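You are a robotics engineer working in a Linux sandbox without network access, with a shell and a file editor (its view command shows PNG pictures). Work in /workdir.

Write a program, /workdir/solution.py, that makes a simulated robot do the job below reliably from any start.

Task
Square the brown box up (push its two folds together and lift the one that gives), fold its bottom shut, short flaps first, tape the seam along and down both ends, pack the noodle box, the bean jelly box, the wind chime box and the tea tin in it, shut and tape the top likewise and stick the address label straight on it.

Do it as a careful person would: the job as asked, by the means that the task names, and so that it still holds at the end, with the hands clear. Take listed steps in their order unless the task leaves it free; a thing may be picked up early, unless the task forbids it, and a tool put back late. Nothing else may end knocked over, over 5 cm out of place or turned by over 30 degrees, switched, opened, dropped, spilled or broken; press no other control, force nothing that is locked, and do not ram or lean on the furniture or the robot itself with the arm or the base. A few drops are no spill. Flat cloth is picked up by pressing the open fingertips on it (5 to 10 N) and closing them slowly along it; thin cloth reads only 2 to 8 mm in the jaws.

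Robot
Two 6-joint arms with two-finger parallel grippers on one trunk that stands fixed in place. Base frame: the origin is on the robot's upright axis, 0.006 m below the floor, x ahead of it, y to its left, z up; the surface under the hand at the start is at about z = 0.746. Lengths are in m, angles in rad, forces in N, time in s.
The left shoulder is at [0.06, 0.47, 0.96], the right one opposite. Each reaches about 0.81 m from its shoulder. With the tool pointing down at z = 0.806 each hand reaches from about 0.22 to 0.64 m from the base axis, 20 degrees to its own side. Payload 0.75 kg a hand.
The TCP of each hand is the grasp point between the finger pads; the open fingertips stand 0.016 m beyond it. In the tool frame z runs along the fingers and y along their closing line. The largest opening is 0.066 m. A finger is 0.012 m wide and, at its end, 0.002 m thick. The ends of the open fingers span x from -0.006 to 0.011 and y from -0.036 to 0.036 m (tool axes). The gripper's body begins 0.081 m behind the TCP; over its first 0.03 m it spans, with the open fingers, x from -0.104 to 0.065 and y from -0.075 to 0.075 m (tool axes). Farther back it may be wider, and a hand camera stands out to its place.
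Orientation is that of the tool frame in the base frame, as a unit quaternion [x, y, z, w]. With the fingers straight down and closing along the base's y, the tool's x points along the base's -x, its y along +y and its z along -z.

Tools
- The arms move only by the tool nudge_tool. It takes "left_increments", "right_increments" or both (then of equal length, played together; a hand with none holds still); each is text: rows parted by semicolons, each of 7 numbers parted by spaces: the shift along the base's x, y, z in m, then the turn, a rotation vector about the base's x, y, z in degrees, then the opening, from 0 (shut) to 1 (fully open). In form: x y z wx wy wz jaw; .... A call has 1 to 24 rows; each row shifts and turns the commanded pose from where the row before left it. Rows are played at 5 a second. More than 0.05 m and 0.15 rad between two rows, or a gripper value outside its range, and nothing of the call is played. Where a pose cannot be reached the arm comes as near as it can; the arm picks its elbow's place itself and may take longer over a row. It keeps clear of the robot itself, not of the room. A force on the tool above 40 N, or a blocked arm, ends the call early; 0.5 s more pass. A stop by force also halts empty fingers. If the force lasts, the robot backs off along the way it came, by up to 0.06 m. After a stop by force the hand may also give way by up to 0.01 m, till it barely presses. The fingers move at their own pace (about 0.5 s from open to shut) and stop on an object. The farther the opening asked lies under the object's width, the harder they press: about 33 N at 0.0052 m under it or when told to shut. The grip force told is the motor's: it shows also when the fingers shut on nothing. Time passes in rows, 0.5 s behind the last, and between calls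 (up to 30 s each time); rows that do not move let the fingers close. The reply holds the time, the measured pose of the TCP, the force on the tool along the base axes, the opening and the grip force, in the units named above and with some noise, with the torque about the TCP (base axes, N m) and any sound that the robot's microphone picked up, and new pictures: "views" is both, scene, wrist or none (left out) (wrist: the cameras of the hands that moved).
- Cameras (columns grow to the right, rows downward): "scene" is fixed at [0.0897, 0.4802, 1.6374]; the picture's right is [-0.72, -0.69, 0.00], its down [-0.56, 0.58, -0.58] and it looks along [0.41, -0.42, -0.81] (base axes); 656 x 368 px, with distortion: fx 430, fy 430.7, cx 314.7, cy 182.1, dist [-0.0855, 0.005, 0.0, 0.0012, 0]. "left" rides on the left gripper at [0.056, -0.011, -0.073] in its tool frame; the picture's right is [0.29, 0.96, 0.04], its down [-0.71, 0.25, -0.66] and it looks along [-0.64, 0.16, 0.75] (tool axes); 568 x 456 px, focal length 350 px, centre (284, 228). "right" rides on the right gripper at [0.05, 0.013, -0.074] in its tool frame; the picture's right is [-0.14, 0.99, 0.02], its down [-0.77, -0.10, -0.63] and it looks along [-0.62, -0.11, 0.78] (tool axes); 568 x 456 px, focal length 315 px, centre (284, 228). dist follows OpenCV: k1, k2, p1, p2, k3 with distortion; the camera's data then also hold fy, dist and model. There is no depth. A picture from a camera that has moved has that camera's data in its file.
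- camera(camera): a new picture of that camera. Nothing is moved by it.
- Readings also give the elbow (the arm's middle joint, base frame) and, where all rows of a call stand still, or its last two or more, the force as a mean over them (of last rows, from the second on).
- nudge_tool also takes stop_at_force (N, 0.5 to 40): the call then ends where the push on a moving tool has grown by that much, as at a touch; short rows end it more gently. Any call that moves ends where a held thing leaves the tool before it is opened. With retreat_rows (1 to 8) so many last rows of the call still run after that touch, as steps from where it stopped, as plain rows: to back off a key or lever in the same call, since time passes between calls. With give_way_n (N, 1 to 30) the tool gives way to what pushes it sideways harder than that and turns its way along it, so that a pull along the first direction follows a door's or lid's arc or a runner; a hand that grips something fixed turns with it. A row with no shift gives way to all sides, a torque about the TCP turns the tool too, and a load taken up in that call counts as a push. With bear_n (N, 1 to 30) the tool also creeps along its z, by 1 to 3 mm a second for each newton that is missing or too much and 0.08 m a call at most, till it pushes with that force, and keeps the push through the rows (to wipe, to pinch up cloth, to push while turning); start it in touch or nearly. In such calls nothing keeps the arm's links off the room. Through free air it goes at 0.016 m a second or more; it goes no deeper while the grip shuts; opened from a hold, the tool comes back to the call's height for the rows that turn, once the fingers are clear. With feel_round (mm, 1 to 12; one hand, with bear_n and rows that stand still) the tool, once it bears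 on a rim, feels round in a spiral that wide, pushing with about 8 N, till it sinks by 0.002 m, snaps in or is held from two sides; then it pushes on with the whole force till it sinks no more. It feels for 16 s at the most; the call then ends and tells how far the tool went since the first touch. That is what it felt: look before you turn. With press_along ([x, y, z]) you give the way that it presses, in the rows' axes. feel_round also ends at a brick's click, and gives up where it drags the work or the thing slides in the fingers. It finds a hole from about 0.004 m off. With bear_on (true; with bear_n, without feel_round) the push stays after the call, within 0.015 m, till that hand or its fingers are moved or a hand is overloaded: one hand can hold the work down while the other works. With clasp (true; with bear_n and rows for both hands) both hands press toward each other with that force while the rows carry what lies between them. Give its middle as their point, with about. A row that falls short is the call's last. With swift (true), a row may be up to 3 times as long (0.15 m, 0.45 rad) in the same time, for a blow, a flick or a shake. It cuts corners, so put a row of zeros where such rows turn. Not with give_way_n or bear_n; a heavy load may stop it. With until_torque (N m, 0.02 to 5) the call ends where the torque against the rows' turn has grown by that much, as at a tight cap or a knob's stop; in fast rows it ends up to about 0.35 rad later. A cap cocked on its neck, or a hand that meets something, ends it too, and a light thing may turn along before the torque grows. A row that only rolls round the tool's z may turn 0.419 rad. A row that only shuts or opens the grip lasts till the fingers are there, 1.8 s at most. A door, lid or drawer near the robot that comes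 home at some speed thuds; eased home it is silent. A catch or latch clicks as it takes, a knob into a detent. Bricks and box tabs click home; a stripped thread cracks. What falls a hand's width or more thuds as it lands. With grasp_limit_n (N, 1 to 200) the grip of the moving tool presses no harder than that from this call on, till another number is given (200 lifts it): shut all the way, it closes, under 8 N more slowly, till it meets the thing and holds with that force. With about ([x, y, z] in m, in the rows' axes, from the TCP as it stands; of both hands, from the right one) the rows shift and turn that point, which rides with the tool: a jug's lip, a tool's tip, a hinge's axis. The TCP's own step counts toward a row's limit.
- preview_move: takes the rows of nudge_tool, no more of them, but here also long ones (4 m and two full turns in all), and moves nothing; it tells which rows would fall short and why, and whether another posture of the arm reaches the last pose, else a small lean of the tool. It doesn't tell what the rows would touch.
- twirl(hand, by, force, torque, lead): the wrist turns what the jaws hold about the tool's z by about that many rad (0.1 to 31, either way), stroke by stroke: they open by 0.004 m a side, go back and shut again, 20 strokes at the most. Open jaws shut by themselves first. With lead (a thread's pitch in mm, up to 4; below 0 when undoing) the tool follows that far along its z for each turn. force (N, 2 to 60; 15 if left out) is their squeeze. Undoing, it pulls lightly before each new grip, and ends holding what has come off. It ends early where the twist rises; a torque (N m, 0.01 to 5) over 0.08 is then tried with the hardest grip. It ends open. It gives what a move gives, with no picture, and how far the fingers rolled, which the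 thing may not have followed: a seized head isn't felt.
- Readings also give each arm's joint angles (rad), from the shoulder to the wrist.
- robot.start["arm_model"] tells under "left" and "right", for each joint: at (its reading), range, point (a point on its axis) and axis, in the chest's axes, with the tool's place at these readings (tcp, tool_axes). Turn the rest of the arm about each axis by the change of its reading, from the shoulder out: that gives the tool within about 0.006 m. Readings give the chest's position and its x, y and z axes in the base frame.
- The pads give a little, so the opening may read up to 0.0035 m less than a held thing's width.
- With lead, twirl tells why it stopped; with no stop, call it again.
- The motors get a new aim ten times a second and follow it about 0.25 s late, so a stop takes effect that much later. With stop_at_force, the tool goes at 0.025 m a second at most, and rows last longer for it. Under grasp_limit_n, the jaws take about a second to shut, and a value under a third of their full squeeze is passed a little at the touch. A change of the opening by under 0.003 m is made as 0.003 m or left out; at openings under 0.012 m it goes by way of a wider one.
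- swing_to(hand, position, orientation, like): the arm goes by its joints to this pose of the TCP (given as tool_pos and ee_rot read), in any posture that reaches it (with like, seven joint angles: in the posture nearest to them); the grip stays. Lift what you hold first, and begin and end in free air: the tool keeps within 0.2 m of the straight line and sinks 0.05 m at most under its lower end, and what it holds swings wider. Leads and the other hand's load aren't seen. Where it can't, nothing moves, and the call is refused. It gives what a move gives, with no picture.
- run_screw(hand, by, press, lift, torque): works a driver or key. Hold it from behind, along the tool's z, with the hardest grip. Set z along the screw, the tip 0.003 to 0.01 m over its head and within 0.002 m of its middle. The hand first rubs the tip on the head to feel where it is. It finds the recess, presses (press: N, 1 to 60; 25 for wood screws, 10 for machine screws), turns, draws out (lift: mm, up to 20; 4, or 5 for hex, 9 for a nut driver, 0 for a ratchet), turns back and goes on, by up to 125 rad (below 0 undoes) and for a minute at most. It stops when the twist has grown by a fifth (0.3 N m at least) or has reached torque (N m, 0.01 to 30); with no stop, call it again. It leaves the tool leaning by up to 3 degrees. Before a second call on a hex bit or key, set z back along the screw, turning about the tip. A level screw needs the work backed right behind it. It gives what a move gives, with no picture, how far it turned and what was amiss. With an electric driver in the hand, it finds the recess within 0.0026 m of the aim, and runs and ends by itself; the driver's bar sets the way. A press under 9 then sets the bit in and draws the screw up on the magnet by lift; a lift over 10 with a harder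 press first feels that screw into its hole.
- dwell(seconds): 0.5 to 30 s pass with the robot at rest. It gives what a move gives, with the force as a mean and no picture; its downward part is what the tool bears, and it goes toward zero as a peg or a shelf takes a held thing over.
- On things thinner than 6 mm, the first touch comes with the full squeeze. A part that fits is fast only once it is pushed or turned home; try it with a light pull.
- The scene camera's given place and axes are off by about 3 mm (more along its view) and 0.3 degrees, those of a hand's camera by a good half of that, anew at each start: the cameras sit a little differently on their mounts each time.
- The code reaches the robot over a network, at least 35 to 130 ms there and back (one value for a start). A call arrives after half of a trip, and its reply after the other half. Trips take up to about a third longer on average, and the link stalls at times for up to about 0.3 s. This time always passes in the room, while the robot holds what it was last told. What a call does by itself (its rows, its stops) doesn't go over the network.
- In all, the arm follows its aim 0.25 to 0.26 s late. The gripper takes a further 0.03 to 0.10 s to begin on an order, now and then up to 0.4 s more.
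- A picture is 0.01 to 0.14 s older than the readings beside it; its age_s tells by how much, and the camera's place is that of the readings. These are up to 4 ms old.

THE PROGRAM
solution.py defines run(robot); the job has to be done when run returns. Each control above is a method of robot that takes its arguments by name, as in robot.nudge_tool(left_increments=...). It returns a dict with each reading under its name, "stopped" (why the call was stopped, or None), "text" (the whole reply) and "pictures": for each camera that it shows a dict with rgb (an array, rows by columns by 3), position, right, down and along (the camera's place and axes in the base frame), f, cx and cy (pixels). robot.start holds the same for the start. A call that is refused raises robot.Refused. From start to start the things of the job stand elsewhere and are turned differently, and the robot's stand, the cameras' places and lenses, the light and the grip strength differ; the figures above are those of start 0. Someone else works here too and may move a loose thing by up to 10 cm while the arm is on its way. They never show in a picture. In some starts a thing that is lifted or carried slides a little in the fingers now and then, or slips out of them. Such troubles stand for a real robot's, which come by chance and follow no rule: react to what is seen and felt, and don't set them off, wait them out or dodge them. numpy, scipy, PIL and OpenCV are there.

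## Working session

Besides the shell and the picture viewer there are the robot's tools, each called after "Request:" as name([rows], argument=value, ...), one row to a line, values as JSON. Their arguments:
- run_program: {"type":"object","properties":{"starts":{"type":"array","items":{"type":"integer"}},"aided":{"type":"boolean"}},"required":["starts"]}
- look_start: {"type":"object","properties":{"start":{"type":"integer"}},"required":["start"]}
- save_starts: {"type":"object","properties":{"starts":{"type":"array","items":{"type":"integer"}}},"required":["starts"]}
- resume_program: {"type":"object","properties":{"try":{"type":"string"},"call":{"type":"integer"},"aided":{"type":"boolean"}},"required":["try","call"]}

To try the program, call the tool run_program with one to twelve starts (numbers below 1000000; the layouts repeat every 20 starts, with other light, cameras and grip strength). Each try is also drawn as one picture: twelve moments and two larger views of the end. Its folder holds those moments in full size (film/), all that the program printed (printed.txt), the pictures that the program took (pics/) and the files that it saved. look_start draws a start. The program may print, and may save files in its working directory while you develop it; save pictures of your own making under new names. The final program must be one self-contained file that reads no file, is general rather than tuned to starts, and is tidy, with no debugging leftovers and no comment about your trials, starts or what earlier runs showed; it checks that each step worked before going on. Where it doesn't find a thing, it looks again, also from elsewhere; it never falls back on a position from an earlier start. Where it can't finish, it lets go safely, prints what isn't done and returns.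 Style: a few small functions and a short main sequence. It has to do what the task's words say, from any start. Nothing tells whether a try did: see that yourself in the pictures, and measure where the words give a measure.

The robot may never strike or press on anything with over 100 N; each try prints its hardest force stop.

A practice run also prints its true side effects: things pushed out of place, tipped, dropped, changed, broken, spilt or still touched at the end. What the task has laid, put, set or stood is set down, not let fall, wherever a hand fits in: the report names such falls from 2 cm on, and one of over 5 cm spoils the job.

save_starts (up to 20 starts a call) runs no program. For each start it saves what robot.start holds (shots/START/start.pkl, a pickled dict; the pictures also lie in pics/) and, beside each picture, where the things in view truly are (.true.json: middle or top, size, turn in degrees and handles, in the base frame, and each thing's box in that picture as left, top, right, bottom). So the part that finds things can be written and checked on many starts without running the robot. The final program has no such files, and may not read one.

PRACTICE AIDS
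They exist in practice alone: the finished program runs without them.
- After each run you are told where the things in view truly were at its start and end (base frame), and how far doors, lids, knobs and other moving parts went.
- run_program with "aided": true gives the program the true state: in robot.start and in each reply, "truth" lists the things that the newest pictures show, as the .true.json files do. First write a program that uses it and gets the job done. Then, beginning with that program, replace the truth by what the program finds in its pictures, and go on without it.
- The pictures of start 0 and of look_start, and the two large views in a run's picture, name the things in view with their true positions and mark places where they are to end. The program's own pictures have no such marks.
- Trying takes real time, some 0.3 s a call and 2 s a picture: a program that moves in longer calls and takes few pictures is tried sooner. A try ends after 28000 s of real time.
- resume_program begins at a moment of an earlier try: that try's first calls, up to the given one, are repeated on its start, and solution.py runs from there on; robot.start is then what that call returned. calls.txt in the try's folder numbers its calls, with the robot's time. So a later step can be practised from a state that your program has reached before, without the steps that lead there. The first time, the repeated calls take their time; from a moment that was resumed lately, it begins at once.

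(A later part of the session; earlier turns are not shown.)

```bash
cd /workdir && cat src/c_view.py src/d_things.py
```

```text
# ---------------------------------------------------------------- pictures

MAP_CELL = 0.004
MAP = np.stack(np.meshgrid(np.arange(0.1, 0.9, MAP_CELL), np.arange(-0.75, 0.75, MAP_CELL), [0]), -1)[:, :, 0]


def camera_pose(picture):
    axes = np.column_stack([picture["right"], picture["down"], picture["along"]])
    return pose(picture["position"], Rotation.from_matrix(axes).as_matrix())


def ramp(values, zero, one):
    return np.clip((values - zero) / (one - zero), 0, 1)


def sample(image, pixels):
    """The image's values at a grid of pixels, NaN outside it."""
    grid = np.clip(pixels, -9, 9999).astype(np.float32)
    return cv2.remap(np.float32(image), grid[..., 0], grid[..., 1], cv2.INTER_LINEAR, borderValue=(np.nan,) * 3)


class View:
    """A picture with its camera and with the arms' readings at that moment."""

    def __init__(self, picture, arms, arm=None):
        self.raw = np.asarray(picture["rgb"])
        self.f = vec(picture["f"], picture.get("fy", picture["f"]))
        self.c = vec(picture["cx"], picture["cy"]) - 0.5
        self.dist = np.array(picture.get("dist", np.zeros(5)), float)
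        self.told, self.arm = camera_pose(picture), arm
        self.states = {other: (other.reading, other.width, other.cargo) for other in arms}
        self.white = np.ones(3)
        self.correct(BASE)

    def correct(self, scene_error):
        """Put the camera where it truly is."""
        if self.arm:
            reading = self.states[self.arm][0]
            self.T = self.arm.fk(reading + self.arm.offset) @ inv(self.arm.fk(reading)) @ self.told @ self.arm.mount_error
        else:
            self.T = self.told @ scene_error

    def project(self, points):
        v = (points - self.T[:3, 3]) @ self.T[:3, :3]
        depth = np.maximum(v[..., 2], 1e-3)
        x, y = v[..., 0] / depth, v[..., 1] / depth
        k1, k2, p1, p2, k3 = self.dist
        r2 = np.minimum(x * x + y * y, 2.0)
        gain = 1 + r2 * (k1 + r2 * (k2 + r2 * k3))
        return np.stack([x * gain + 2 * p1 * x * y + p2 * (r2 + 2 * x * x),
                         y * gain + p1 * (r2 + 2 * y * y) + 2 * p2 * x * y], -1) * self.f + self.c

    def cover(self, bodies):
        """The pixels that convex bodies, each given by its corners, take up."""
        mask = np.zeros(self.raw.shape[:2], np.uint8)
        for corners in bodies:
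            if apply(inv(self.T), corners)[:, 2].min() > -0.02:
                hull = cv2.convexHull(np.int32(np.clip(self.project(corners), -3e4, 3e4) * 8))
                cv2.fillConvexPoly(mask, hull, 1, shift=3)
        return mask

    def hidden(self, blocks=(), cargo=True):
        """The pixels that show the robot or one of the blocks."""
        bodies = [block.corners for block in blocks]
        for arm, (reading, width, held) in self.states.items():
            q = reading + arm.offset
            parts = finger_parts(width) + PALM * (arm is not self.arm) + [block.corners for block in held] * cargo
            bodies += [apply(arm.fk(q), part) for part in parts]
            bodies += [limb.corners for limb in arm.limbs(q) if arm is not self.arm]
        return cv2.dilate(self.cover(bodies), np.ones((7, 7) if self.arm else (3, 3))) > 0

    def table_grey(self, height):
        """Colours of the grey pixels in the middle of the table, each scaled to a mean of 1."""
        grid = MAP[70:290:2, 50:140:2] + height * Z
        colours = sample(np.where(self.hidden()[..., None], np.nan, self.raw), self.project(grid)).reshape(-1, 3)
        high, low = colours.max(1), colours.min(1)
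        colours = colours[(high < 248) & (low > 55) & (high < 1.45 * low)]
        return colours / colours.mean(1, keepdims=True)

    @cached_property
    def rgb(self):
        return np.float32(np.minimum(self.raw / self.white, 255 / self.white.max()))

    @cached_property
    def tint(self):
        """Hue (0 red, 60 yellow, 120 green, 240 blue) and strength of each pixel's colour."""
        r, g, b = cv2.split(np.log(cv2.GaussianBlur(self.rgb, (0, 0), 0.7) + 12))
        return cv2.cartToPolar(r - (g + b) / 2, (g - b) * 0.866, angleInDegrees=True)[::-1]

    @cached_property
    def lightness(self):
        """Each pixel's brightness against that of the picture's light parts."""
        grey = self.rgb.max(2)
        return grey / np.percentile(grey, 88)


def tinted(hue, spread, weakest, strongest=9.0):
    """A colour: a function that tells for each pixel of a view how like it is, from 0 to 1."""
    def likeness(view):
        hues, strength = view.tint
        return (ramp(np.abs(wrap(hues - hue)), spread + 8, spread) * ramp(strength, 0.55 * weakest, weakest)
                * ramp(strength, 1.25 * strongest, strongest))
    return likeness


def dark(view):
    return ramp(view.lightness, 0.72, 0.58) * ramp(view.tint[1], 0.42, 0.3)


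def not_dark(view):
    return 1 - dark(view)


def white(view):
    return ramp(view.lightness, 0.72, 0.86) * ramp(view.tint[1], 0.2, 0.12)


def printed(view):
    """Dark strokes on a light ground."""
    ground = cv2.morphologyEx(view.lightness, cv2.MORPH_CLOSE, np.ones((17, 17)))
    ink = ramp(view.lightness / ground, 0.8, 0.55) * ramp(ground, 0.7, 0.85) * ramp(view.tint[1], 0.25, 0.15)
    return ramp(cv2.blur(ink, (7, 7)), 0, 0.4)


def either(*colours):
    return lambda view: np.max([colour(view) for colour in colours], axis=0)


def both(*colours):
    return lambda view: np.min([colour(view) for colour in colours], axis=0)


def filled(colour):
    """The colour's patches together with what is printed on them."""
    def likeness(view):
        patches = cv2.morphologyEx(np.uint8(colour(view) > 0.5), cv2.MORPH_CLOSE, np.ones((3, 3)))
        result = np.zeros(patches.shape, np.float32)
        for contour in cv2.findContours(patches, cv2.RETR_EXTERNAL, cv2.CHAIN_APPROX_SIMPLE)[0]:
            hull, (x, y, w, h) = cv2.convexHull(contour), cv2.boundingRect(contour)
            if patches[y:y + h, x:x + w].sum() > 0.22 * cv2.contourArea(hull):
                cv2.fillConvexPoly(result, hull, 1)
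        return result
    return likeness


def from_above(views, colour, hidden, height):
    """How much of the colour each view shows in each cell of the map, taken at that height; NaN where it is not seen."""
    return np.array([sample(np.where(mask, np.nan, colour(view)), view.project(MAP + height * Z))
                     for view, mask in zip(views, hidden)])


def search(views, marks, hidden, yaws, allowed=1):
    """The few places (x, y and yaw) where a thing is most likely to lie.

    The marks are (block, colour) pairs of the thing at the origin. Each should show its colour, and its surroundings not.
    """
    maps = []
    for block, colour in marks:
        seen = from_above(views, colour, hidden, block.T[2, 3])
        maps.append(np.float32((np.nansum(seen, 0) + 0.05) / (np.isfinite(seen).sum(0) + 0.3)) ** 2)
    peaks = []
    for yaw in yaws:
        score = allowed
        for (block, _), likeness in zip(marks, maps):
            outline = apply(turn(Z, yaw), block.corners)[:, :2] / MAP_CELL
            half = int(np.abs(outline).max()) + 8
            inside = np.zeros((2 * half + 1,) * 2, np.float32)
            cv2.fillConvexPoly(inside, cv2.convexHull(np.int32((outline + half) * 8)), 1, shift=3)
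            around = cv2.dilate(inside, np.ones((15, 15))) - cv2.dilate(inside, np.ones((7, 7)))
            contrast = cv2.filter2D(likeness, -1, inside / inside.sum() - 1.7 * around / around.sum())
            score = score * (np.maximum(contrast, 0) + 0.02)
        cell = np.unravel_index(score.argmax(), score.shape)
        peaks.append(vec(score[cell], *MAP[cell][:2], yaw))
    places = []
    for peak in sorted(peaks, key=lambda peak: -peak[0]):
        if all(np.abs((peak[1:] - place) / (0.03, 0.03, 14)).max() > 1 for place in places):
            places.append(peak[1:])
    return places[:5]


def outline_points(view, bodies, hidden, merged):
    """Points on the visible outline of convex bodies, as weights on their corners, and the outward directions there."""
    pixels = view.project(np.vstack(bodies))
    count = len(pixels)
    weights, normals, first = [np.zeros((0, count))], [np.zeros((0, 2))], 0
    for corners in bodies:
        hull = first + cv2.convexHull(np.float32(pixels[first:first + len(corners)]), returnPoints=False)[:, 0]
        first += len(corners)
        for i, j in zip(hull, np.roll(hull, -1)):
            edge = pixels[j] - pixels[i]
            if 1.5 < norm(edge) < 3000:
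                t = np.linspace(0, 1, 2 * int(norm(edge) / 7) + 3)[1::2]
                weights.append(np.zeros((len(t), count)))
                weights[-1][:, i], weights[-1][:, j] = 1 - t, t
                normals.append(np.tile(unit((edge[1], -edge[0])), (len(t), 1)))
    weights, normals = np.vstack(weights), np.vstack(normals)
    if len(weights):
        at = view.project(weights @ np.vstack(bodies))[None]
        keep = (sample(hidden, at)[0] == 0) & (sample(view.cover(bodies * merged), at + 2.5 * normals)[0] < 0.3)
        weights, normals = weights[keep], normals[keep]
    return weights, normals


def find_edges(view, likeness, pixels, normals, reach, merged):
    """How far out along each normal the colour ends; NaN where it is not seen to end."""
    steps = np.arange(-reach - 5.0, reach + 6.0)
    lines = pixels[:, None] + normals[:, None] * steps[:, None]
    beside = normals[:, None, ::-1] * (1.5, -1.5)
    like = sample(likeness, lines)
    rgb = np.mean([sample(view.rgb, lines + k * beside) for k in (-1, 0, 1)], axis=0)
    middle = np.arange(5, len(steps) - 5)
    inside, outside = (np.max([like[:, middle + side * k] for k in ks], axis=0) for side, ks in ((-1, (2, 3)), (1, (3,))))
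    slope = np.nan_to_num(np.linalg.norm(np.gradient(rgb, axis=1), axis=2))
    sharp = np.sqrt(slope[:, middle] / (slope[:, middle] + 12))
    score = np.nan_to_num(inside - merged * outside) * sharp * (1 - 0.15 * np.abs(steps[middle]) / reach)
    score *= (slope[:, middle] >= slope[:, middle - 1]) & (slope[:, middle] >= slope[:, middle + 1])
    rows, best = np.arange(len(pixels)), middle[score.argmax(1)]
    before, peak, after = (slope[rows, best + k] for k in (-1, 0, 1))
    fraction = np.clip((before - after) / (2 * (before + after - 2 * peak) - 1e-6), -0.5, 0.5)
    return np.where(score.max(1) > 0.22, steps[best] + fraction, np.nan)


def rough_fit(views, blocks_of, limits, colour, hidden):
    """The values, within the limits to either side, at which blocks_of(values) covers most of the colour and least else."""
    def misfit(values):
        bodies = [block.corners for block in blocks_of(values)]
        return sum(loss[view.cover(bodies) > 0].sum() for view, loss in zip(views, losses))

    losses = [(0.5 - colour(view)) * ~mask * (1 if view.arm else 3) for view, mask in zip(views, hidden)]
    return differential_evolution(misfit, list(zip(-limits, limits)), maxiter=30, popsize=4, polish=False, seed=0).x


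Fit = namedtuple("Fit", "values seen agreed share")


def fit(views, blocks_of, guess, doubt, colour, hidden, reaches=(16, 10, 5, 3, 2), merged=True):
    """Adjust the values until the outline of blocks_of(values) lies on the colour's edges in the views.

    doubt tells how far off each guess may be. Unless they are merged, each block has an outline of its own.
    The result also tells how many outline points each view shows, how many of them agree, and their share in all.
    """
    likeness = [np.where(mask, np.nan, colour(view)) for view, mask in zip(views, hidden)]

    def bodies_at(change):
        return [block.corners for block in blocks_of(guess + change * doubt)]

    def misses(change):
        corners = np.vstack(bodies_at(change))
        return [np.sum((view.project(weights @ corners) - edge) * normals, axis=1) for view, weights, normals, edge in marks]

    def residuals(change):
        miss = np.nan_to_num(np.concatenate(misses(change))) / scale
        return np.r_[np.sign(miss) * np.sqrt(np.log1p(miss ** 2)) * 0.5, change]

    change = np.zeros(len(guess))
    for reach in reaches:
        bodies, marks, scale = bodies_at(change), [], max(reach / 4, 0.7)
        for view, like, mask in zip(views, likeness, hidden):
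            weights, normals = outline_points(view, bodies, mask, merged)
            edge = view.project(weights @ np.vstack(bodies))
            if len(edge):
                edge += normals * find_edges(view, like, edge, normals, reach if view.arm else reach // 3 + 2, merged)[:, None]
            marks.append((view, weights, normals, edge))
        change = least_squares(residuals, change, max_nfev=6, ftol=1e-3).x
    seen, agreed = np.transpose([(len(miss), np.sum(np.abs(miss) < 2)) for miss in misses(change)])
    return Fit(guess + change * doubt, seen, agreed, agreed.sum() / (seen.sum() + 10))


# ---------------------------------------------------------------- the things of the job

BROWN = tinted(36, 13, 0.26, 0.62)
CARD, FLAP = 0.004, 0.0813
SHORT, LONG = [0, 2], [1, 3]  # the walls, counted round the box from the one on its +x side
HALF = (0.115, 0.08, 0.115, 0.08)  # from the box's middle to the inside of each wall
HINGE = (0.0465, 0.0505, 0.0465, 0.0505)  # from the middle of each wall to its flaps


class Carton:
    """The brown box. Its x runs along the seams and its z toward the end that is being worked on."""

    def __init__(self, T, corner=2.0, upper=(0, 0, 0, 0), lower=(0, 0, 0, 0)):
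        self.T, self.corner = T, corner  # the corner angle is 90 when the box is square
        self.upper, self.lower = vec(*upper), vec(*lower)  # how far each flap is folded inward

    def wall(self, k):
        """The frame in the middle of a wall's inner face, with x outward."""
        if k in SHORT:
            return self.T @ turn(Z, 90 * k) @ level(HALF[k], 0, 0, self.corner - 90)
        return self.T @ turn(Z, 90 * k) @ shift(HALF[k] * sin(self.corner), -HALF[k] * cos(self.corner), 0)

    def walls(self):
        return [span(self.wall(k), (0, -HALF[k - 1], -HINGE[k]), (CARD, HALF[k - 1], HINGE[k])) for k in range(4)]

    def rim(self, k, end=1):
        return self.wall(k) @ shift(0, 0, end * HINGE[k])

    def hinge(self, k, end=1):
        """The frame in the middle of a flap's crease, with the flap along its z and x out of its outer face."""
        return self.rim(k, end) @ turn(Y, -self.upper[k] if end > 0 else self.lower[k])

    def flaps(self, end):
        return [span(self.hinge(k, end), (0, 0.0027 - HALF[k - 1], 0), (CARD, HALF[k - 1] - 0.0027, end * FLAP))
                for k in range(4)]

    def blocks(self):
        return self.walls() + self.flaps(1) + self.flaps(-1)

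    def holds(self, thing):
        return self.lower.min() > 45 and np.all(np.abs((inv(self.T) @ thing.T)[:2, 3]) < HALF[:2])

    def at(self, T):
        return Carton(T, self.corner, self.upper, self.lower)

    def resting(self, height):
        """The same box, raised or lowered so that it rests on that height."""
        return self.at(shift(0, 0, height - min(block.corners[:, 2].min() for block in self.blocks())) @ self.T)


def lying_carton(x, y, table, yaw, corner):
    return Carton(level(x, y, table + CARD + HALF[1] * sin(corner), yaw) @ turn(X, 90), corner)


BLUE, WINE = tinted(217, 12, 0.3), tinted(-1, 16, 0.27, 0.62)
CREAM = both(tinted(48, 16, 0.11, 0.3), lambda view: ramp(view.lightness, 0.4, 0.55))
GREEN, GOLD, MINT = tinted(103, 20, 0.2), tinted(52, 12, 0.25), tinted(145, 18, 0.15)
RED, ORANGE = tinted(2, 13, 0.62), tinted(35, 11, 0.75)


class Kind:
    """A loose thing. Its frame is on the table; the fingers close along its y."""

    size, yaws = vec(), range(0, 180, 5)
    spins, pitches = (0, 180), (0, 10, -10, 20, -20, 15, 25, 30, -30, 38, 45, 52, 60)  # how the hand may be turned and leant on it
    force, weight, merged = 12, 1.0, True

    def __init__(self, name, colour, **traits):
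        self.__dict__.update(name=name, colour=colour, **traits)

    def bulk(self, size):
        """The room that it takes up."""
        return [Block(shift(0, 0, size[2] / 2), size, CUBE if len(self.yaws) > 1 else DRUM)]

    def body(self, size):
        """The parts whose outline, in its colour, tells exactly where it is."""
        return self.bulk(size)

    @cached_property
    def marks(self):
        """The parts, with their colours, that tell it from other things."""
        return [(self.bulk(self.size)[0], filled(self.colour))]

    def hold(self, size):
        """Where the fingertips take it."""
        return vec(0, 0, size[2] - 0.018)

    def openings(self, size):
        return [min(size[1] + play, OPEN) for play in (0.015, 0.009)]


class Thing(namedtuple("Thing", "kind T size")):
    def blocks(self):
        return [block.moved(self.T) for block in self.kind.bulk(self.size)]

    def body(self):
        return [block.moved(self.T) for block in self.kind.body(self.size)]

    def moved(self, T):
        return self._replace(T=T @ self.T)

    def lying(self):
        return self._replace(T=level(*self.T[:3, 3], yaw_of(self.T)))


def patch(width, height, shape=CUBE):
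    return Block(shift(0, 0, height), vec(width, width, 0), shape)


NOODLES = Kind("noodle box", BLUE, size=vec(0.17, 0.05, 0.032))
JELLY = Kind("bean jelly box", WINE, size=vec(0.125, 0.044, 0.03))
CHIME = Kind("wind chime box", either(CREAM, white), size=vec(0.055, 0.055, 0.054), spins=(0, 90, 180, 270),
             yaws=range(0, 90, 5), marks=[(patch(0.054, 0.02), filled(CREAM)), (patch(0.024, 0.054), printed)], merged=False,
             body=lambda size: [Block(shift(0, 0, size[2] / 2), size), Block(shift(0, 0, size[2]), size * (1, 1, 0))])
TIN = Kind("tea tin", either(GREEN, GOLD), size=vec(0.05, 0.05, 0.07), spins=range(0, 360, 30), yaws=(0,),
           marks=[(patch(0.05, 0.015, DRUM), filled(GREEN)), (patch(0.05, 0.066, DRUM), filled(GOLD))])
GOODS = (NOODLES, JELLY, CHIME, TIN)

HANDLE = span(BASE, (-0.1524, -0.0267, 0.0153), (-0.0236, -0.0073, 0.0427))
ROLL = span(BASE, (-0.017, -0.045, 0.005), (0.091, 0.063, 0.054), DRUM)
HUB = span(BASE, (-0.001, -0.029, 0.054), (0.075, 0.047, 0.055), DRUM)
ROLLER = span(BASE, (0.1295, -0.0625, 0.003), (0.1535, -0.0385, 0.055), DRUM)
NOSE = span(BASE, (0.06, -0.055, 0.0), (0.14, -0.015, 0.055))
GUN = Kind("tape gun", either(RED, ORANGE), yaws=range(0, 360, 6), spins=(180, 175, 185, 170, 190), force=200, weight=4.7,
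           marks=[(HUB, RED), (HANDLE, RED)], body=lambda size: [ROLL, HANDLE], openings=lambda size: [0.04],
           bulk=lambda size: [ROLL, ROLLER, NOSE, HANDLE], hold=lambda size: vec(-0.033, -0.017, 0.021))

SHEET = span(BASE, (-0.038, -0.057, 0.075), (0.038, 0.057, 0.0755))
HEADER = span(BASE, (-0.038, 0.037, 0.075), (0.038, 0.057, 0.075))
FEEDER = span(BASE, (-0.06, -0.033, 0), (0.06, 0.085, 0.075))
LABEL = Kind("address label", either(white, MINT), yaws=range(0, 360, 6), body=lambda size: [SHEET],
             marks=[(SHEET, either(white, MINT)), (HEADER, MINT), (FEEDER, filled(dark))], bulk=lambda size: [SHEET, FEEDER])
```

```bash
cd /workdir && cat src/e_bench.py src/f_hands.py
```

```text
# ---------------------------------------------------------------- looking

CEILING = 0.085  # nothing loose stands higher on the table; the hands travel above it
DEPTH = 0.47  # of the part of the table that is worked on
SPOTS = {"left": [(0.43, 0.0), (0.35, 0.3), (0.58, 0.3), (0.42, 0.48)], "right": [(0.43, -0.06), (0.33, -0.33), (0.52, -0.42)]}


def slight(change):
    return pose(change[:3], rot(change[3:]))


class Bench(Motion):
    """The robot with what it knows of the table and of the things on it."""

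    def __init__(self, robot):
        super().__init__(robot)
        self.table = shift(0.3, 0, 0.746)  # a pose on its front edge, with x inward
        self.clutter = np.zeros((1, 3))  # places where the table was not seen to be bare
        self.box, self.things = None, {}
        self.pushed_aside = BASE  # how the tape gun has been moved from its place
        self.scene_camera = Block(camera_pose(robot.start["pictures"]["scene"]), vec(0.12, 0.06, 0.06))
        self.scene_error, self.greys = BASE, {}

    def room(self):
        """The robot's platform, the scene camera, the back of the table and the wall on its left."""
        return [span(BASE, (-0.4, -0.6, 0), (0.178, 0.6, 0.83)), self.scene_camera,
                span(self.table, (DEPTH + 0.02, -1, 0), (1, 1, 0.3)), span(self.table, (-1, 0.61, 0), (1, 1, 1))]

    def top(self, height=0.0):
        return span(self.table, (0, -1, -0.3), (1, 1, height))

    def loose(self, but=None):
        return [block for kind, thing in self.things.items() if kind is not but for block in thing.blocks()]

    def carton(self):
        return self.box.blocks() if self.box else []

    def headroom(self, T):
        """How far a hand at T has to rise to be above all that is around it, with what it holds."""
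        near = [block for block in self.carton() if block.gaps(T[None, :3, 3]) < 0.15]
        return max(max(block.corners[:, 2].max() for block in near + [self.top(CEILING)]) + 0.07 - T[2, 3], 0.04)

    def reach(self, arm, plan):
        """Bring the hand to the first pose of a plan."""
        if plan.cost > 2:
            raise Trouble(f"the {arm.name} hand has no room or no reach")
        arm.opening = arm.opening if arm.cargo else plan.opening
        self.travel(arm, plan.q, self.room() + self.carton() + [self.top(CEILING)])

    def snap(self, arm=None):
        """A picture by a hand's camera or by the scene camera."""
        name = arm.name if arm else "scene"
        self.wait(0.5)
        view = View(self.robot.camera(camera=name)["pictures"][name], self.arms, arm)
        view.correct(self.scene_error)
        self.greys[name] = (self.greys.get(name, [np.ones((1, 3))]) + [view.table_grey(self.table[2, 3])])[:10]
        view.white = np.median(np.vstack(self.greys[name]), axis=0)
        return view

    def look(self, arm, target, side=0, elevation=55, distance=0.33, roll=0):
        """A picture of a point, taken about so far round from the arm's own direction and so steeply."""
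        def way_of(opening, aside, steeper, farther):
            bearing = np.degrees(np.arctan2(*(target - arm.shoulder)[1::-1])) + (side + aside) * arm.sign
            gaze = (turn(Z, bearing) @ turn(Y, elevation + steeper))[:3, 0]
            eye = pointing(target - (distance + farther) * gaze, gaze, np.cross(Z, gaze)) @ turn(Z, roll * arm.sign)
            return [eye @ inv(pointing(arm.camera[:3, 3], (0.005, 0, 0.03) - arm.camera[:3, 3], Y))]

        other = self.other(arm)
        blocks = self.room() + self.carton() + [self.top(CEILING + 0.02)] + other.blocks(other.q)
        self.reach(arm, arm.choose(way_of, blocks, opening=[OPEN], aside=(0, 15, -15, 30, -30), steeper=(0, -8, 8, -16, 20, 32),
                                   farther=(0, 0.04, 0.08)))
        return self.snap(arm)

    def scan(self):
        """Pictures of the whole table."""
        views = []
        for arm in self.free_arms():
            views += [self.look(arm, vec(*spot, self.table[2, 3]), 0, 62, 0.43) for spot in SPOTS[arm.name]]
            self.park(arm)
        return views + [self.snap()]

    def park(self, arm):
        self.reach(arm, Plan(0, PARKED, None, OPEN, None))

    def calibrate(self, views):
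        """Find the flat box, and learn from pictures of it how far off the joints' readings and the cameras are."""
        flat = span(shift(0, 0, self.table[2, 3]), (-0.195, -0.13, 0), (0.195, 0.13, 0.01))
        x, y, yaw = search(views, [(flat, BROWN)], [view.hidden() for view in views], range(-180, 0, 4))[0]
        close = []
        for arm in self.arms:
            for side, elevation, roll in ((45, 55, -30), (0, 45, -90), (0, 52, 0), (-45, 55, 30), (0, 45, 90)):
                close.append(self.look(arm, vec(x, y, flat.T[2, 3]), side, elevation, 0.36, roll))
            self.park(arm)
        close.append(self.snap())

        def blocks_of(values):
            self.scene_error = slight(values[4:10])
            for arm, errors in zip(self.arms, values[10:].reshape(2, 12)):
                arm.offset, arm.mount_error = errors[:6], slight(errors[6:])
            for view in close:
                view.correct(self.scene_error)
            return lying_carton(*values[:4], 2).blocks()

        per_arm = [0.025, 0.004, 0.004, 0.05, 0.03, 0.04, 0.0015, 0.0015, 0.0025, 0.003, 0.003, 0.003]
        doubt = vec(0.02, 0.02, 0.012, 5, 0.003, 0.003, 0.005, 0.005, 0.005, 0.005, *per_arm * 2)
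        result = fit(close, blocks_of, vec(x, y, self.table[2, 3], yaw, *[0] * 30), doubt, BROWN,
                     [view.hidden() for view in close], (70, 40, 20, 8, 4, 2))
        blocks_of(result.values)
        for view in views:
            view.correct(self.scene_error)
        self.box, self.table = lying_carton(*result.values[:4], 2), shift(self.table[0, 3], 0, result.values[2])
        return result

    def find_edge(self, views):
        """Find the table's front edge, before which the floor shows dark."""
        seen = from_above(views, dark, [view.hidden() for view in views], self.table[2, 3])
        darkness = np.nansum(seen - 0.5, 0) / (np.isfinite(seen).sum(0) + 0.5) * (np.abs(MAP[..., 1]) < 0.42)
        yaws, depths = np.arange(-15, 16), np.arange(0, 0.5, MAP_CELL)
        before = np.cumsum([np.histogram(MAP @ turn(Z, yaw)[:3, 0], depths, weights=darkness)[0] for yaw in yaws], axis=1)
        i, j = np.unravel_index(before.argmax(), before.shape)
        self.table = turn(Z, yaws[i]) @ shift(depths[j + 1], 0, self.table[2, 3])

    def locate(self, kind, views, near=None):
        """The likeliest place of a thing in the views, and the share of its outline that agrees with it."""
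        inward = apply(inv(self.table), MAP)[..., 0]
        allowed = (0 < inward) & (inward < DEPTH)
        if near:
            allowed &= np.linalg.norm(MAP[..., :2] - near.T[:2, 3], axis=2) < 0.15
        marks = [(block.moved(shift(0, 0, self.table[2, 3])), colour) for block, colour in kind.marks]
        places = search(views, marks, [view.hidden() for view in views], kind.yaws, allowed)
        return max((self.refine(Thing(kind, level(x, y, self.table[2, 3], yaw), kind.size), views) for x, y, yaw in places),
                   key=lambda found: found[1])

    def refine(self, thing, views, size_doubt=0.05, reaches=(16, 10, 5, 3, 2)):
        def thing_of(values):
            return Thing(kind, level(*values[:2], thing.T[2, 3], values[2]), values[3:])

        kind = thing.kind
        result = fit(views, lambda values: thing_of(values).body(),
                     vec(*thing.T[:2, 3], yaw_of(thing.T), *thing.size), vec(0.015, 0.015, 15, *kind.size * size_doubt),
                     kind.colour, [view.hidden() for view in views], reaches, kind.merged)
        return thing_of(result.values), result.share

    def find(self, kind):
        """Look closely at a thing: where it was, then from other sides, then wherever a scan shows it."""
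        for sides in ((-25, 25), (50, 0), (-25, 25), (-50, 0)):
            old = self.things[kind]
            arm = self.nearest_arm(old.T)
            views = [self.look(arm, old.T[:3, 3] + 0.03 * Z, side, 58, 0.3) for side in sides]
            self.things[kind], share = self.locate(kind, views, old)
            if share > 0.62:
                return self.things[kind]
            self.things[kind] = self.locate(kind, self.scan())[0] if sides[0] > 0 else old
        raise Trouble(f"the {kind.name} is not to be found")

    def free_arms(self):
        return [arm for arm in self.arms if not (arm.busy or arm.cargo)]

    def nearest_arm(self, T):
        return min(self.free_arms(), key=lambda arm: norm(T[:3, 3] - arm.shoulder))

    def find_box(self, corner=0.1, flaps=0.1):
        """Look at the box, which is about as expected, from both sides. The arguments tell how unsure its angles are."""
        def box_of(values):
            T = shift(*values[:2], 0) @ pose(old.T[:3, 3]) @ turn(Z, values[2]) @ pose(0, old.T[:3, :3])
            return Carton(T, old.corner + values[3], old.upper + values[4:8], old.lower + values[8:]).resting(self.table[2, 3])

        def blocks_of(values):
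            return box_of(values).blocks()

        old, views, guess = self.box, [], np.zeros(12)
        doubt, colour = vec(0.02, 0.02, 8, corner, *[flaps] * 4, *[3] * 4), either(BROWN, ORANGE)
        for side, elevation in ((0, 45), (25, 35), (-25, 55)):
            views += [self.look(arm, box_of(guess).T[:3, 3], side, elevation, 0.38) for arm in self.free_arms()] + [self.snap()]
            hidden = [view.hidden(self.loose()) for view in views]
            if side:
                guess = rough_fit(views, blocks_of, doubt * (8, 8, 5, 4, 8, 8, 8, 8, 1, 1, 1, 1), colour, hidden)
            result = fit(views, blocks_of, guess, doubt, colour, hidden, (40, 24, 12, 6, 3, 2))
            if result.share > 0.7:
                self.box = box_of(result.values)
                return self.box
        raise Trouble("the box is not as it should be")

    def survey(self):
        """Find the table and everything on it."""
        for arm in self.arms:
            self.swing(arm, PARKED)
        for _ in range(3):
            views = self.scan()
            if self.calibrate(views).share > 0.7:
                break
        else:
            raise Trouble("the flat box is not to be found")
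        self.find_edge(views)
        for kind in (*GOODS, GUN, LABEL):
            self.things[kind], share = self.locate(kind, views)
            if share < 0.5:
                self.find(kind)
        self.find_clutter(views)

    def find_clutter(self, views):
        """Note where the table is not seen to be bare: evenly grey, all the way from its front edge or from the box."""
        def bare(view):
            shade = cv2.GaussianBlur(np.log(view.lightness + 0.05), (0, 0), 1.2)
            even = (cv2.morphologyEx(shade, cv2.MORPH_GRADIENT, np.ones((5, 5))) < 0.05) & (view.tint[1] < 0.14)
            patches = cv2.connectedComponents(cv2.erode(np.uint8(even), np.ones((5, 5))))[1]
            start = view.cover([block.corners for block in surely_table]) > 0
            return np.where(start.any(), np.isin(patches, patches[start]) & (patches > 0), np.nan)

        known, cells = self.loose() + self.carton(), MAP + self.table[2, 3] * Z
        surely_table = [span(self.table, (0.02, y, 0), (0.04, y + 0.1, 0)) for y in np.arange(-0.5, 0.4, 0.1)]
        surely_table.append(Block(self.box.T, vec(0.3, 0, 0.35)))
        seen = from_above(views, bare, [view.hidden(known) for view in views], self.table[2, 3])
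        gaps = np.min([block.gaps(np.vstack(cells)) for block in known], axis=0).reshape(seen[0].shape)
        covered = np.uint8((np.nansum(seen - 0.3, 0) <= 0) & (gaps > 0.025))
        self.clutter = cells[cv2.morphologyEx(covered, cv2.MORPH_OPEN, np.ones((13, 13))) > 0][::3]


# ---------------------------------------------------------------- taking and putting things

ABOVE = CEILING + 0.03


def raised(T, height):
    return shift(0, 0, height) @ T


def hold_on(thing, spin):
    """The level frame at the place where the fingertips take a thing."""
    return thing.T @ shift(thing.kind.hold(thing.size)) @ turn(Z, spin)


def grasp(hold, pitch, roll=0):
    return tip_at(hold @ turn(X, roll), (0, 0, 0), (sin(pitch), 0, -cos(pitch)), Y)


def over(arm, T, height):
    """The pose so high over T; near the end of its reach the hand leans back there."""
    tip = pose((T @ TIP)[:3, 3])
    lean = np.interp(norm(apply(raised(T, height), -HAND * Z) - arm.shoulder), (0.51, 0.58), (0, 16))
    return raised(tip @ turn(unit(np.cross(tip[:3, 3] - arm.shoulder, Z)), lean) @ inv(tip) @ T, height)


def take(bench, arm, kind, plan):
    """Check from close by that a thing is still there, and shut the fingers on it."""
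    if not bench.other(arm).busy:
        bench.park(bench.other(arm))
    bench.reach(arm, plan)
    thing, (spin, pitch, roll) = bench.things[kind], (plan.choice.get(name, 0) for name in ("spin", "pitch", "roll"))
    bench.go(arm, raised(grasp(hold_on(thing, spin), pitch, roll), 0.045))
    bench.settle(arm)
    seen, share = bench.refine(thing, [bench.snap(arm)], 0.001, (30, 16, 8, 4, 3))
    if share < 0.4 or max(apart(seen.T, thing.T) / (0.012, 0.12)) > 1:
        raise Missed(f"the {kind.name} has moved")
    T = grasp(hold_on(seen, spin), pitch, roll)
    bench.go(arm, raised(T, 0.032), speed=0.05)
    bench.settle(arm)
    bench.go(arm, T, speed=0.04)
    bench.grip([arm], 0, kind.force)
    squarely = spin if kind is TIN else round(spin / 90) * 90
    arm.carry(seen.moved(inv(grasp(hold_on(seen, squarely), pitch))))
    if abs(arm.width - np.ptp(arm.cargo[-1].corners[:, 1])) > 0.006:
        raise Missed(f"the fingers did not shut well on the {kind.name}")
    bench.things[kind] = seen


def release(bench, arm, T, opening):
    """Let go of what the hand holds, which has come to rest with the tool at T."""
    bench.grip([arm], opening)
    bench.things[arm.held.kind] = arm.held.moved(T).lying()
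    arm.carry()


def let_go(bench, arm):
    """Open the hand and lift it clear."""
    arm.carry()
    bench.grip([arm], min(arm.width + 0.012, OPEN))
    bench.go(arm, raised(arm.aim, bench.headroom(arm.aim)))


def again(bench, attempt, *arguments):
    """Make an attempt at handling a thing, and make it anew where the thing was missed."""
    for last in (False, False, False, True):
        try:
            return attempt(bench, *arguments)
        except Missed:
            if last:
                raise
            let_go(bench, min(bench.arms, key=lambda arm: (arm.busy, not arm.cargo, arm.at[2, 3])))


def way_to_move(bench, thing, moves):
    """The arm and the best plan for moving a thing. Each move is a function from its hold to where that may go."""
    def way_of(opening, spin, pitch, roll, move):
        here, there = grasp(hold_on(thing, spin), pitch, roll), grasp(move(hold_on(thing, spin)), pitch)
        return [over(arm, here, ABOVE), here, over(arm, there, bench.headroom(there)), raised(there, 0.04), there]

    kind, arm = thing.kind, bench.nearest_arm(thing.T)
    beside = [block for block in bench.loose(kind) if not bench.box.holds(block)]
    return arm, arm.choose(way_of, bench.room() + beside, bench.carton() + bench.loose() + [bench.top()], (2,),
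                           opening=kind.openings(thing.size), spin=kind.spins, pitch=kind.pitches, roll=(0, 12, -12), move=moves)


def transfer(bench, kind, arm, plan):
    """Lift a thing over to another place; the heavy gun is slid there."""
    take(bench, arm, kind, plan)
    if kind is GUN:
        bench.pushed_aside = plan.way[4] @ inv(plan.way[1]) @ bench.pushed_aside
    else:
        bench.go(arm, raised(arm.aim, 0.035), plan.way[0], speed=0.05)
        bench.reach(arm, plan._replace(q=arm.effort(plan.way[2:])[1], cost=0))
        bench.go(arm, plan.way[3], speed=0.07)
        bench.settle(arm)
    bench.go(arm, raised(plan.way[4], -0.003), speed=0.03)
    release(bench, arm, plan.way[4], min(plan.opening, arm.width + 0.012))
    bench.go(arm, plan.way[3], plan.way[2], speed=0.07)


def obstacles(bench, kind):
    """What a thing that is set down on the table has to keep away from."""
    return bench.loose(kind) + bench.carton() + bench.room() + [span(bench.table, (-1, -1, -1), (-0.01, 1, 1))]


def set_aside(bench, kind, points):
    """Move a thing to the nearest free place that is out of the way of a hand that is to pass through the points."""
    thing, others = bench.find(kind), obstacles(bench, kind)
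    own = np.vstack([block.skin for block in thing.blocks()])
    avoided = np.vstack([points[points[:, 2] < own[:, 2].max() + 0.01], bench.clutter])
    steps = [vec(cos(bearing), sin(bearing), 0) * length for bearing in range(0, 360, 15) for length in np.arange(0.02, 0.25, 0.015)]
    steps.sort(key=lambda step: norm(step) - 20 * min(clearance(avoided - step, thing.blocks()) + 0.01,
                                                      clearance(own + step, others), 0.022))
    transfer(bench, kind, *way_to_move(bench, thing, [shift(step).dot for step in steps[:3]]))


def bring_to_hand(bench, kind, reserved):
    """Move a thing that lies awkwardly to where there is room round it and it points to the arm."""
    def drawback(T):
        room = Block(T @ shift(0, 0, 0.085), vec(thing.size[0], 0.1, 0.17))
        covered = np.sum(Block(T, thing.size).gaps(bench.clutter) < 0)
        return 0.1 * abs(norm(T[:2, 3] - shoulder) - 0.4) + 0.002 * covered - clearance(room.skin, others, 0.05)

    thing = bench.find(kind)
    shoulder, others = bench.nearest_arm(thing.T).shoulder[:2], obstacles(bench, kind) + reserved
    places = [level(*shoulder, bench.table[2, 3], -np.sign(shoulder[1]) * bearing) @ level(out, 0, 0, yaw)
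              for bearing in range(0, 50, 4) for out in np.arange(0.3, 0.48, 0.025) for yaw in (0, -30, 30)]
    moves = [lambda hold, T=T: T @ shift(thing.kind.hold(thing.size)) for T in sorted(places, key=drawback)[:4]]
    transfer(bench, thing.kind, *way_to_move(bench, thing, moves))


Each = namedtuple("Each", "left right")  # a stage that differs between the hands


def prepare(bench, hands, stages, **ranges):
    """Bring the hands to the first of some stages; hands[arm](arm, *stage, **choice) is the pose of each at a stage.

    For each hand the choice from the ranges is made that suits all stages best, and things that are in the way even
    so are first set aside. The result is a function that takes the hands on through stages, in step.
    """
    def way_of(arm, through, opening, **choice):
        return [hands[arm](arm, *getattr(stage, arm.name, stage), **choice) for stage in through]

    def best(arm, blocks):
        return arm.choose(partial(way_of, arm, stages), bench.room() + blocks, [bench.top()], **ranges)

    def advance(further, speed=0.07):
        bench.move({arm: way_of(arm, further, **choices[arm]) for arm in hands}, speed)

    for arm in hands:
        if best(arm, bench.loose()).cost > 0.6:
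            plan = best(arm, bench.things[LABEL].blocks())
            points = np.vstack([arm.hand_points(T, plan.opening) for T in plan.way])
            for kind, thing in bench.things.items():
                if kind is not LABEL and not bench.box.holds(thing) and clearance(points, thing.blocks()) < 0.006:
                    again(bench, set_aside, kind, points)
    choices = {}
    for arm in hands:
        plan = best(arm, bench.loose())
        bench.reach(arm, plan)
        choices[arm] = plan.choice
    return advance
```

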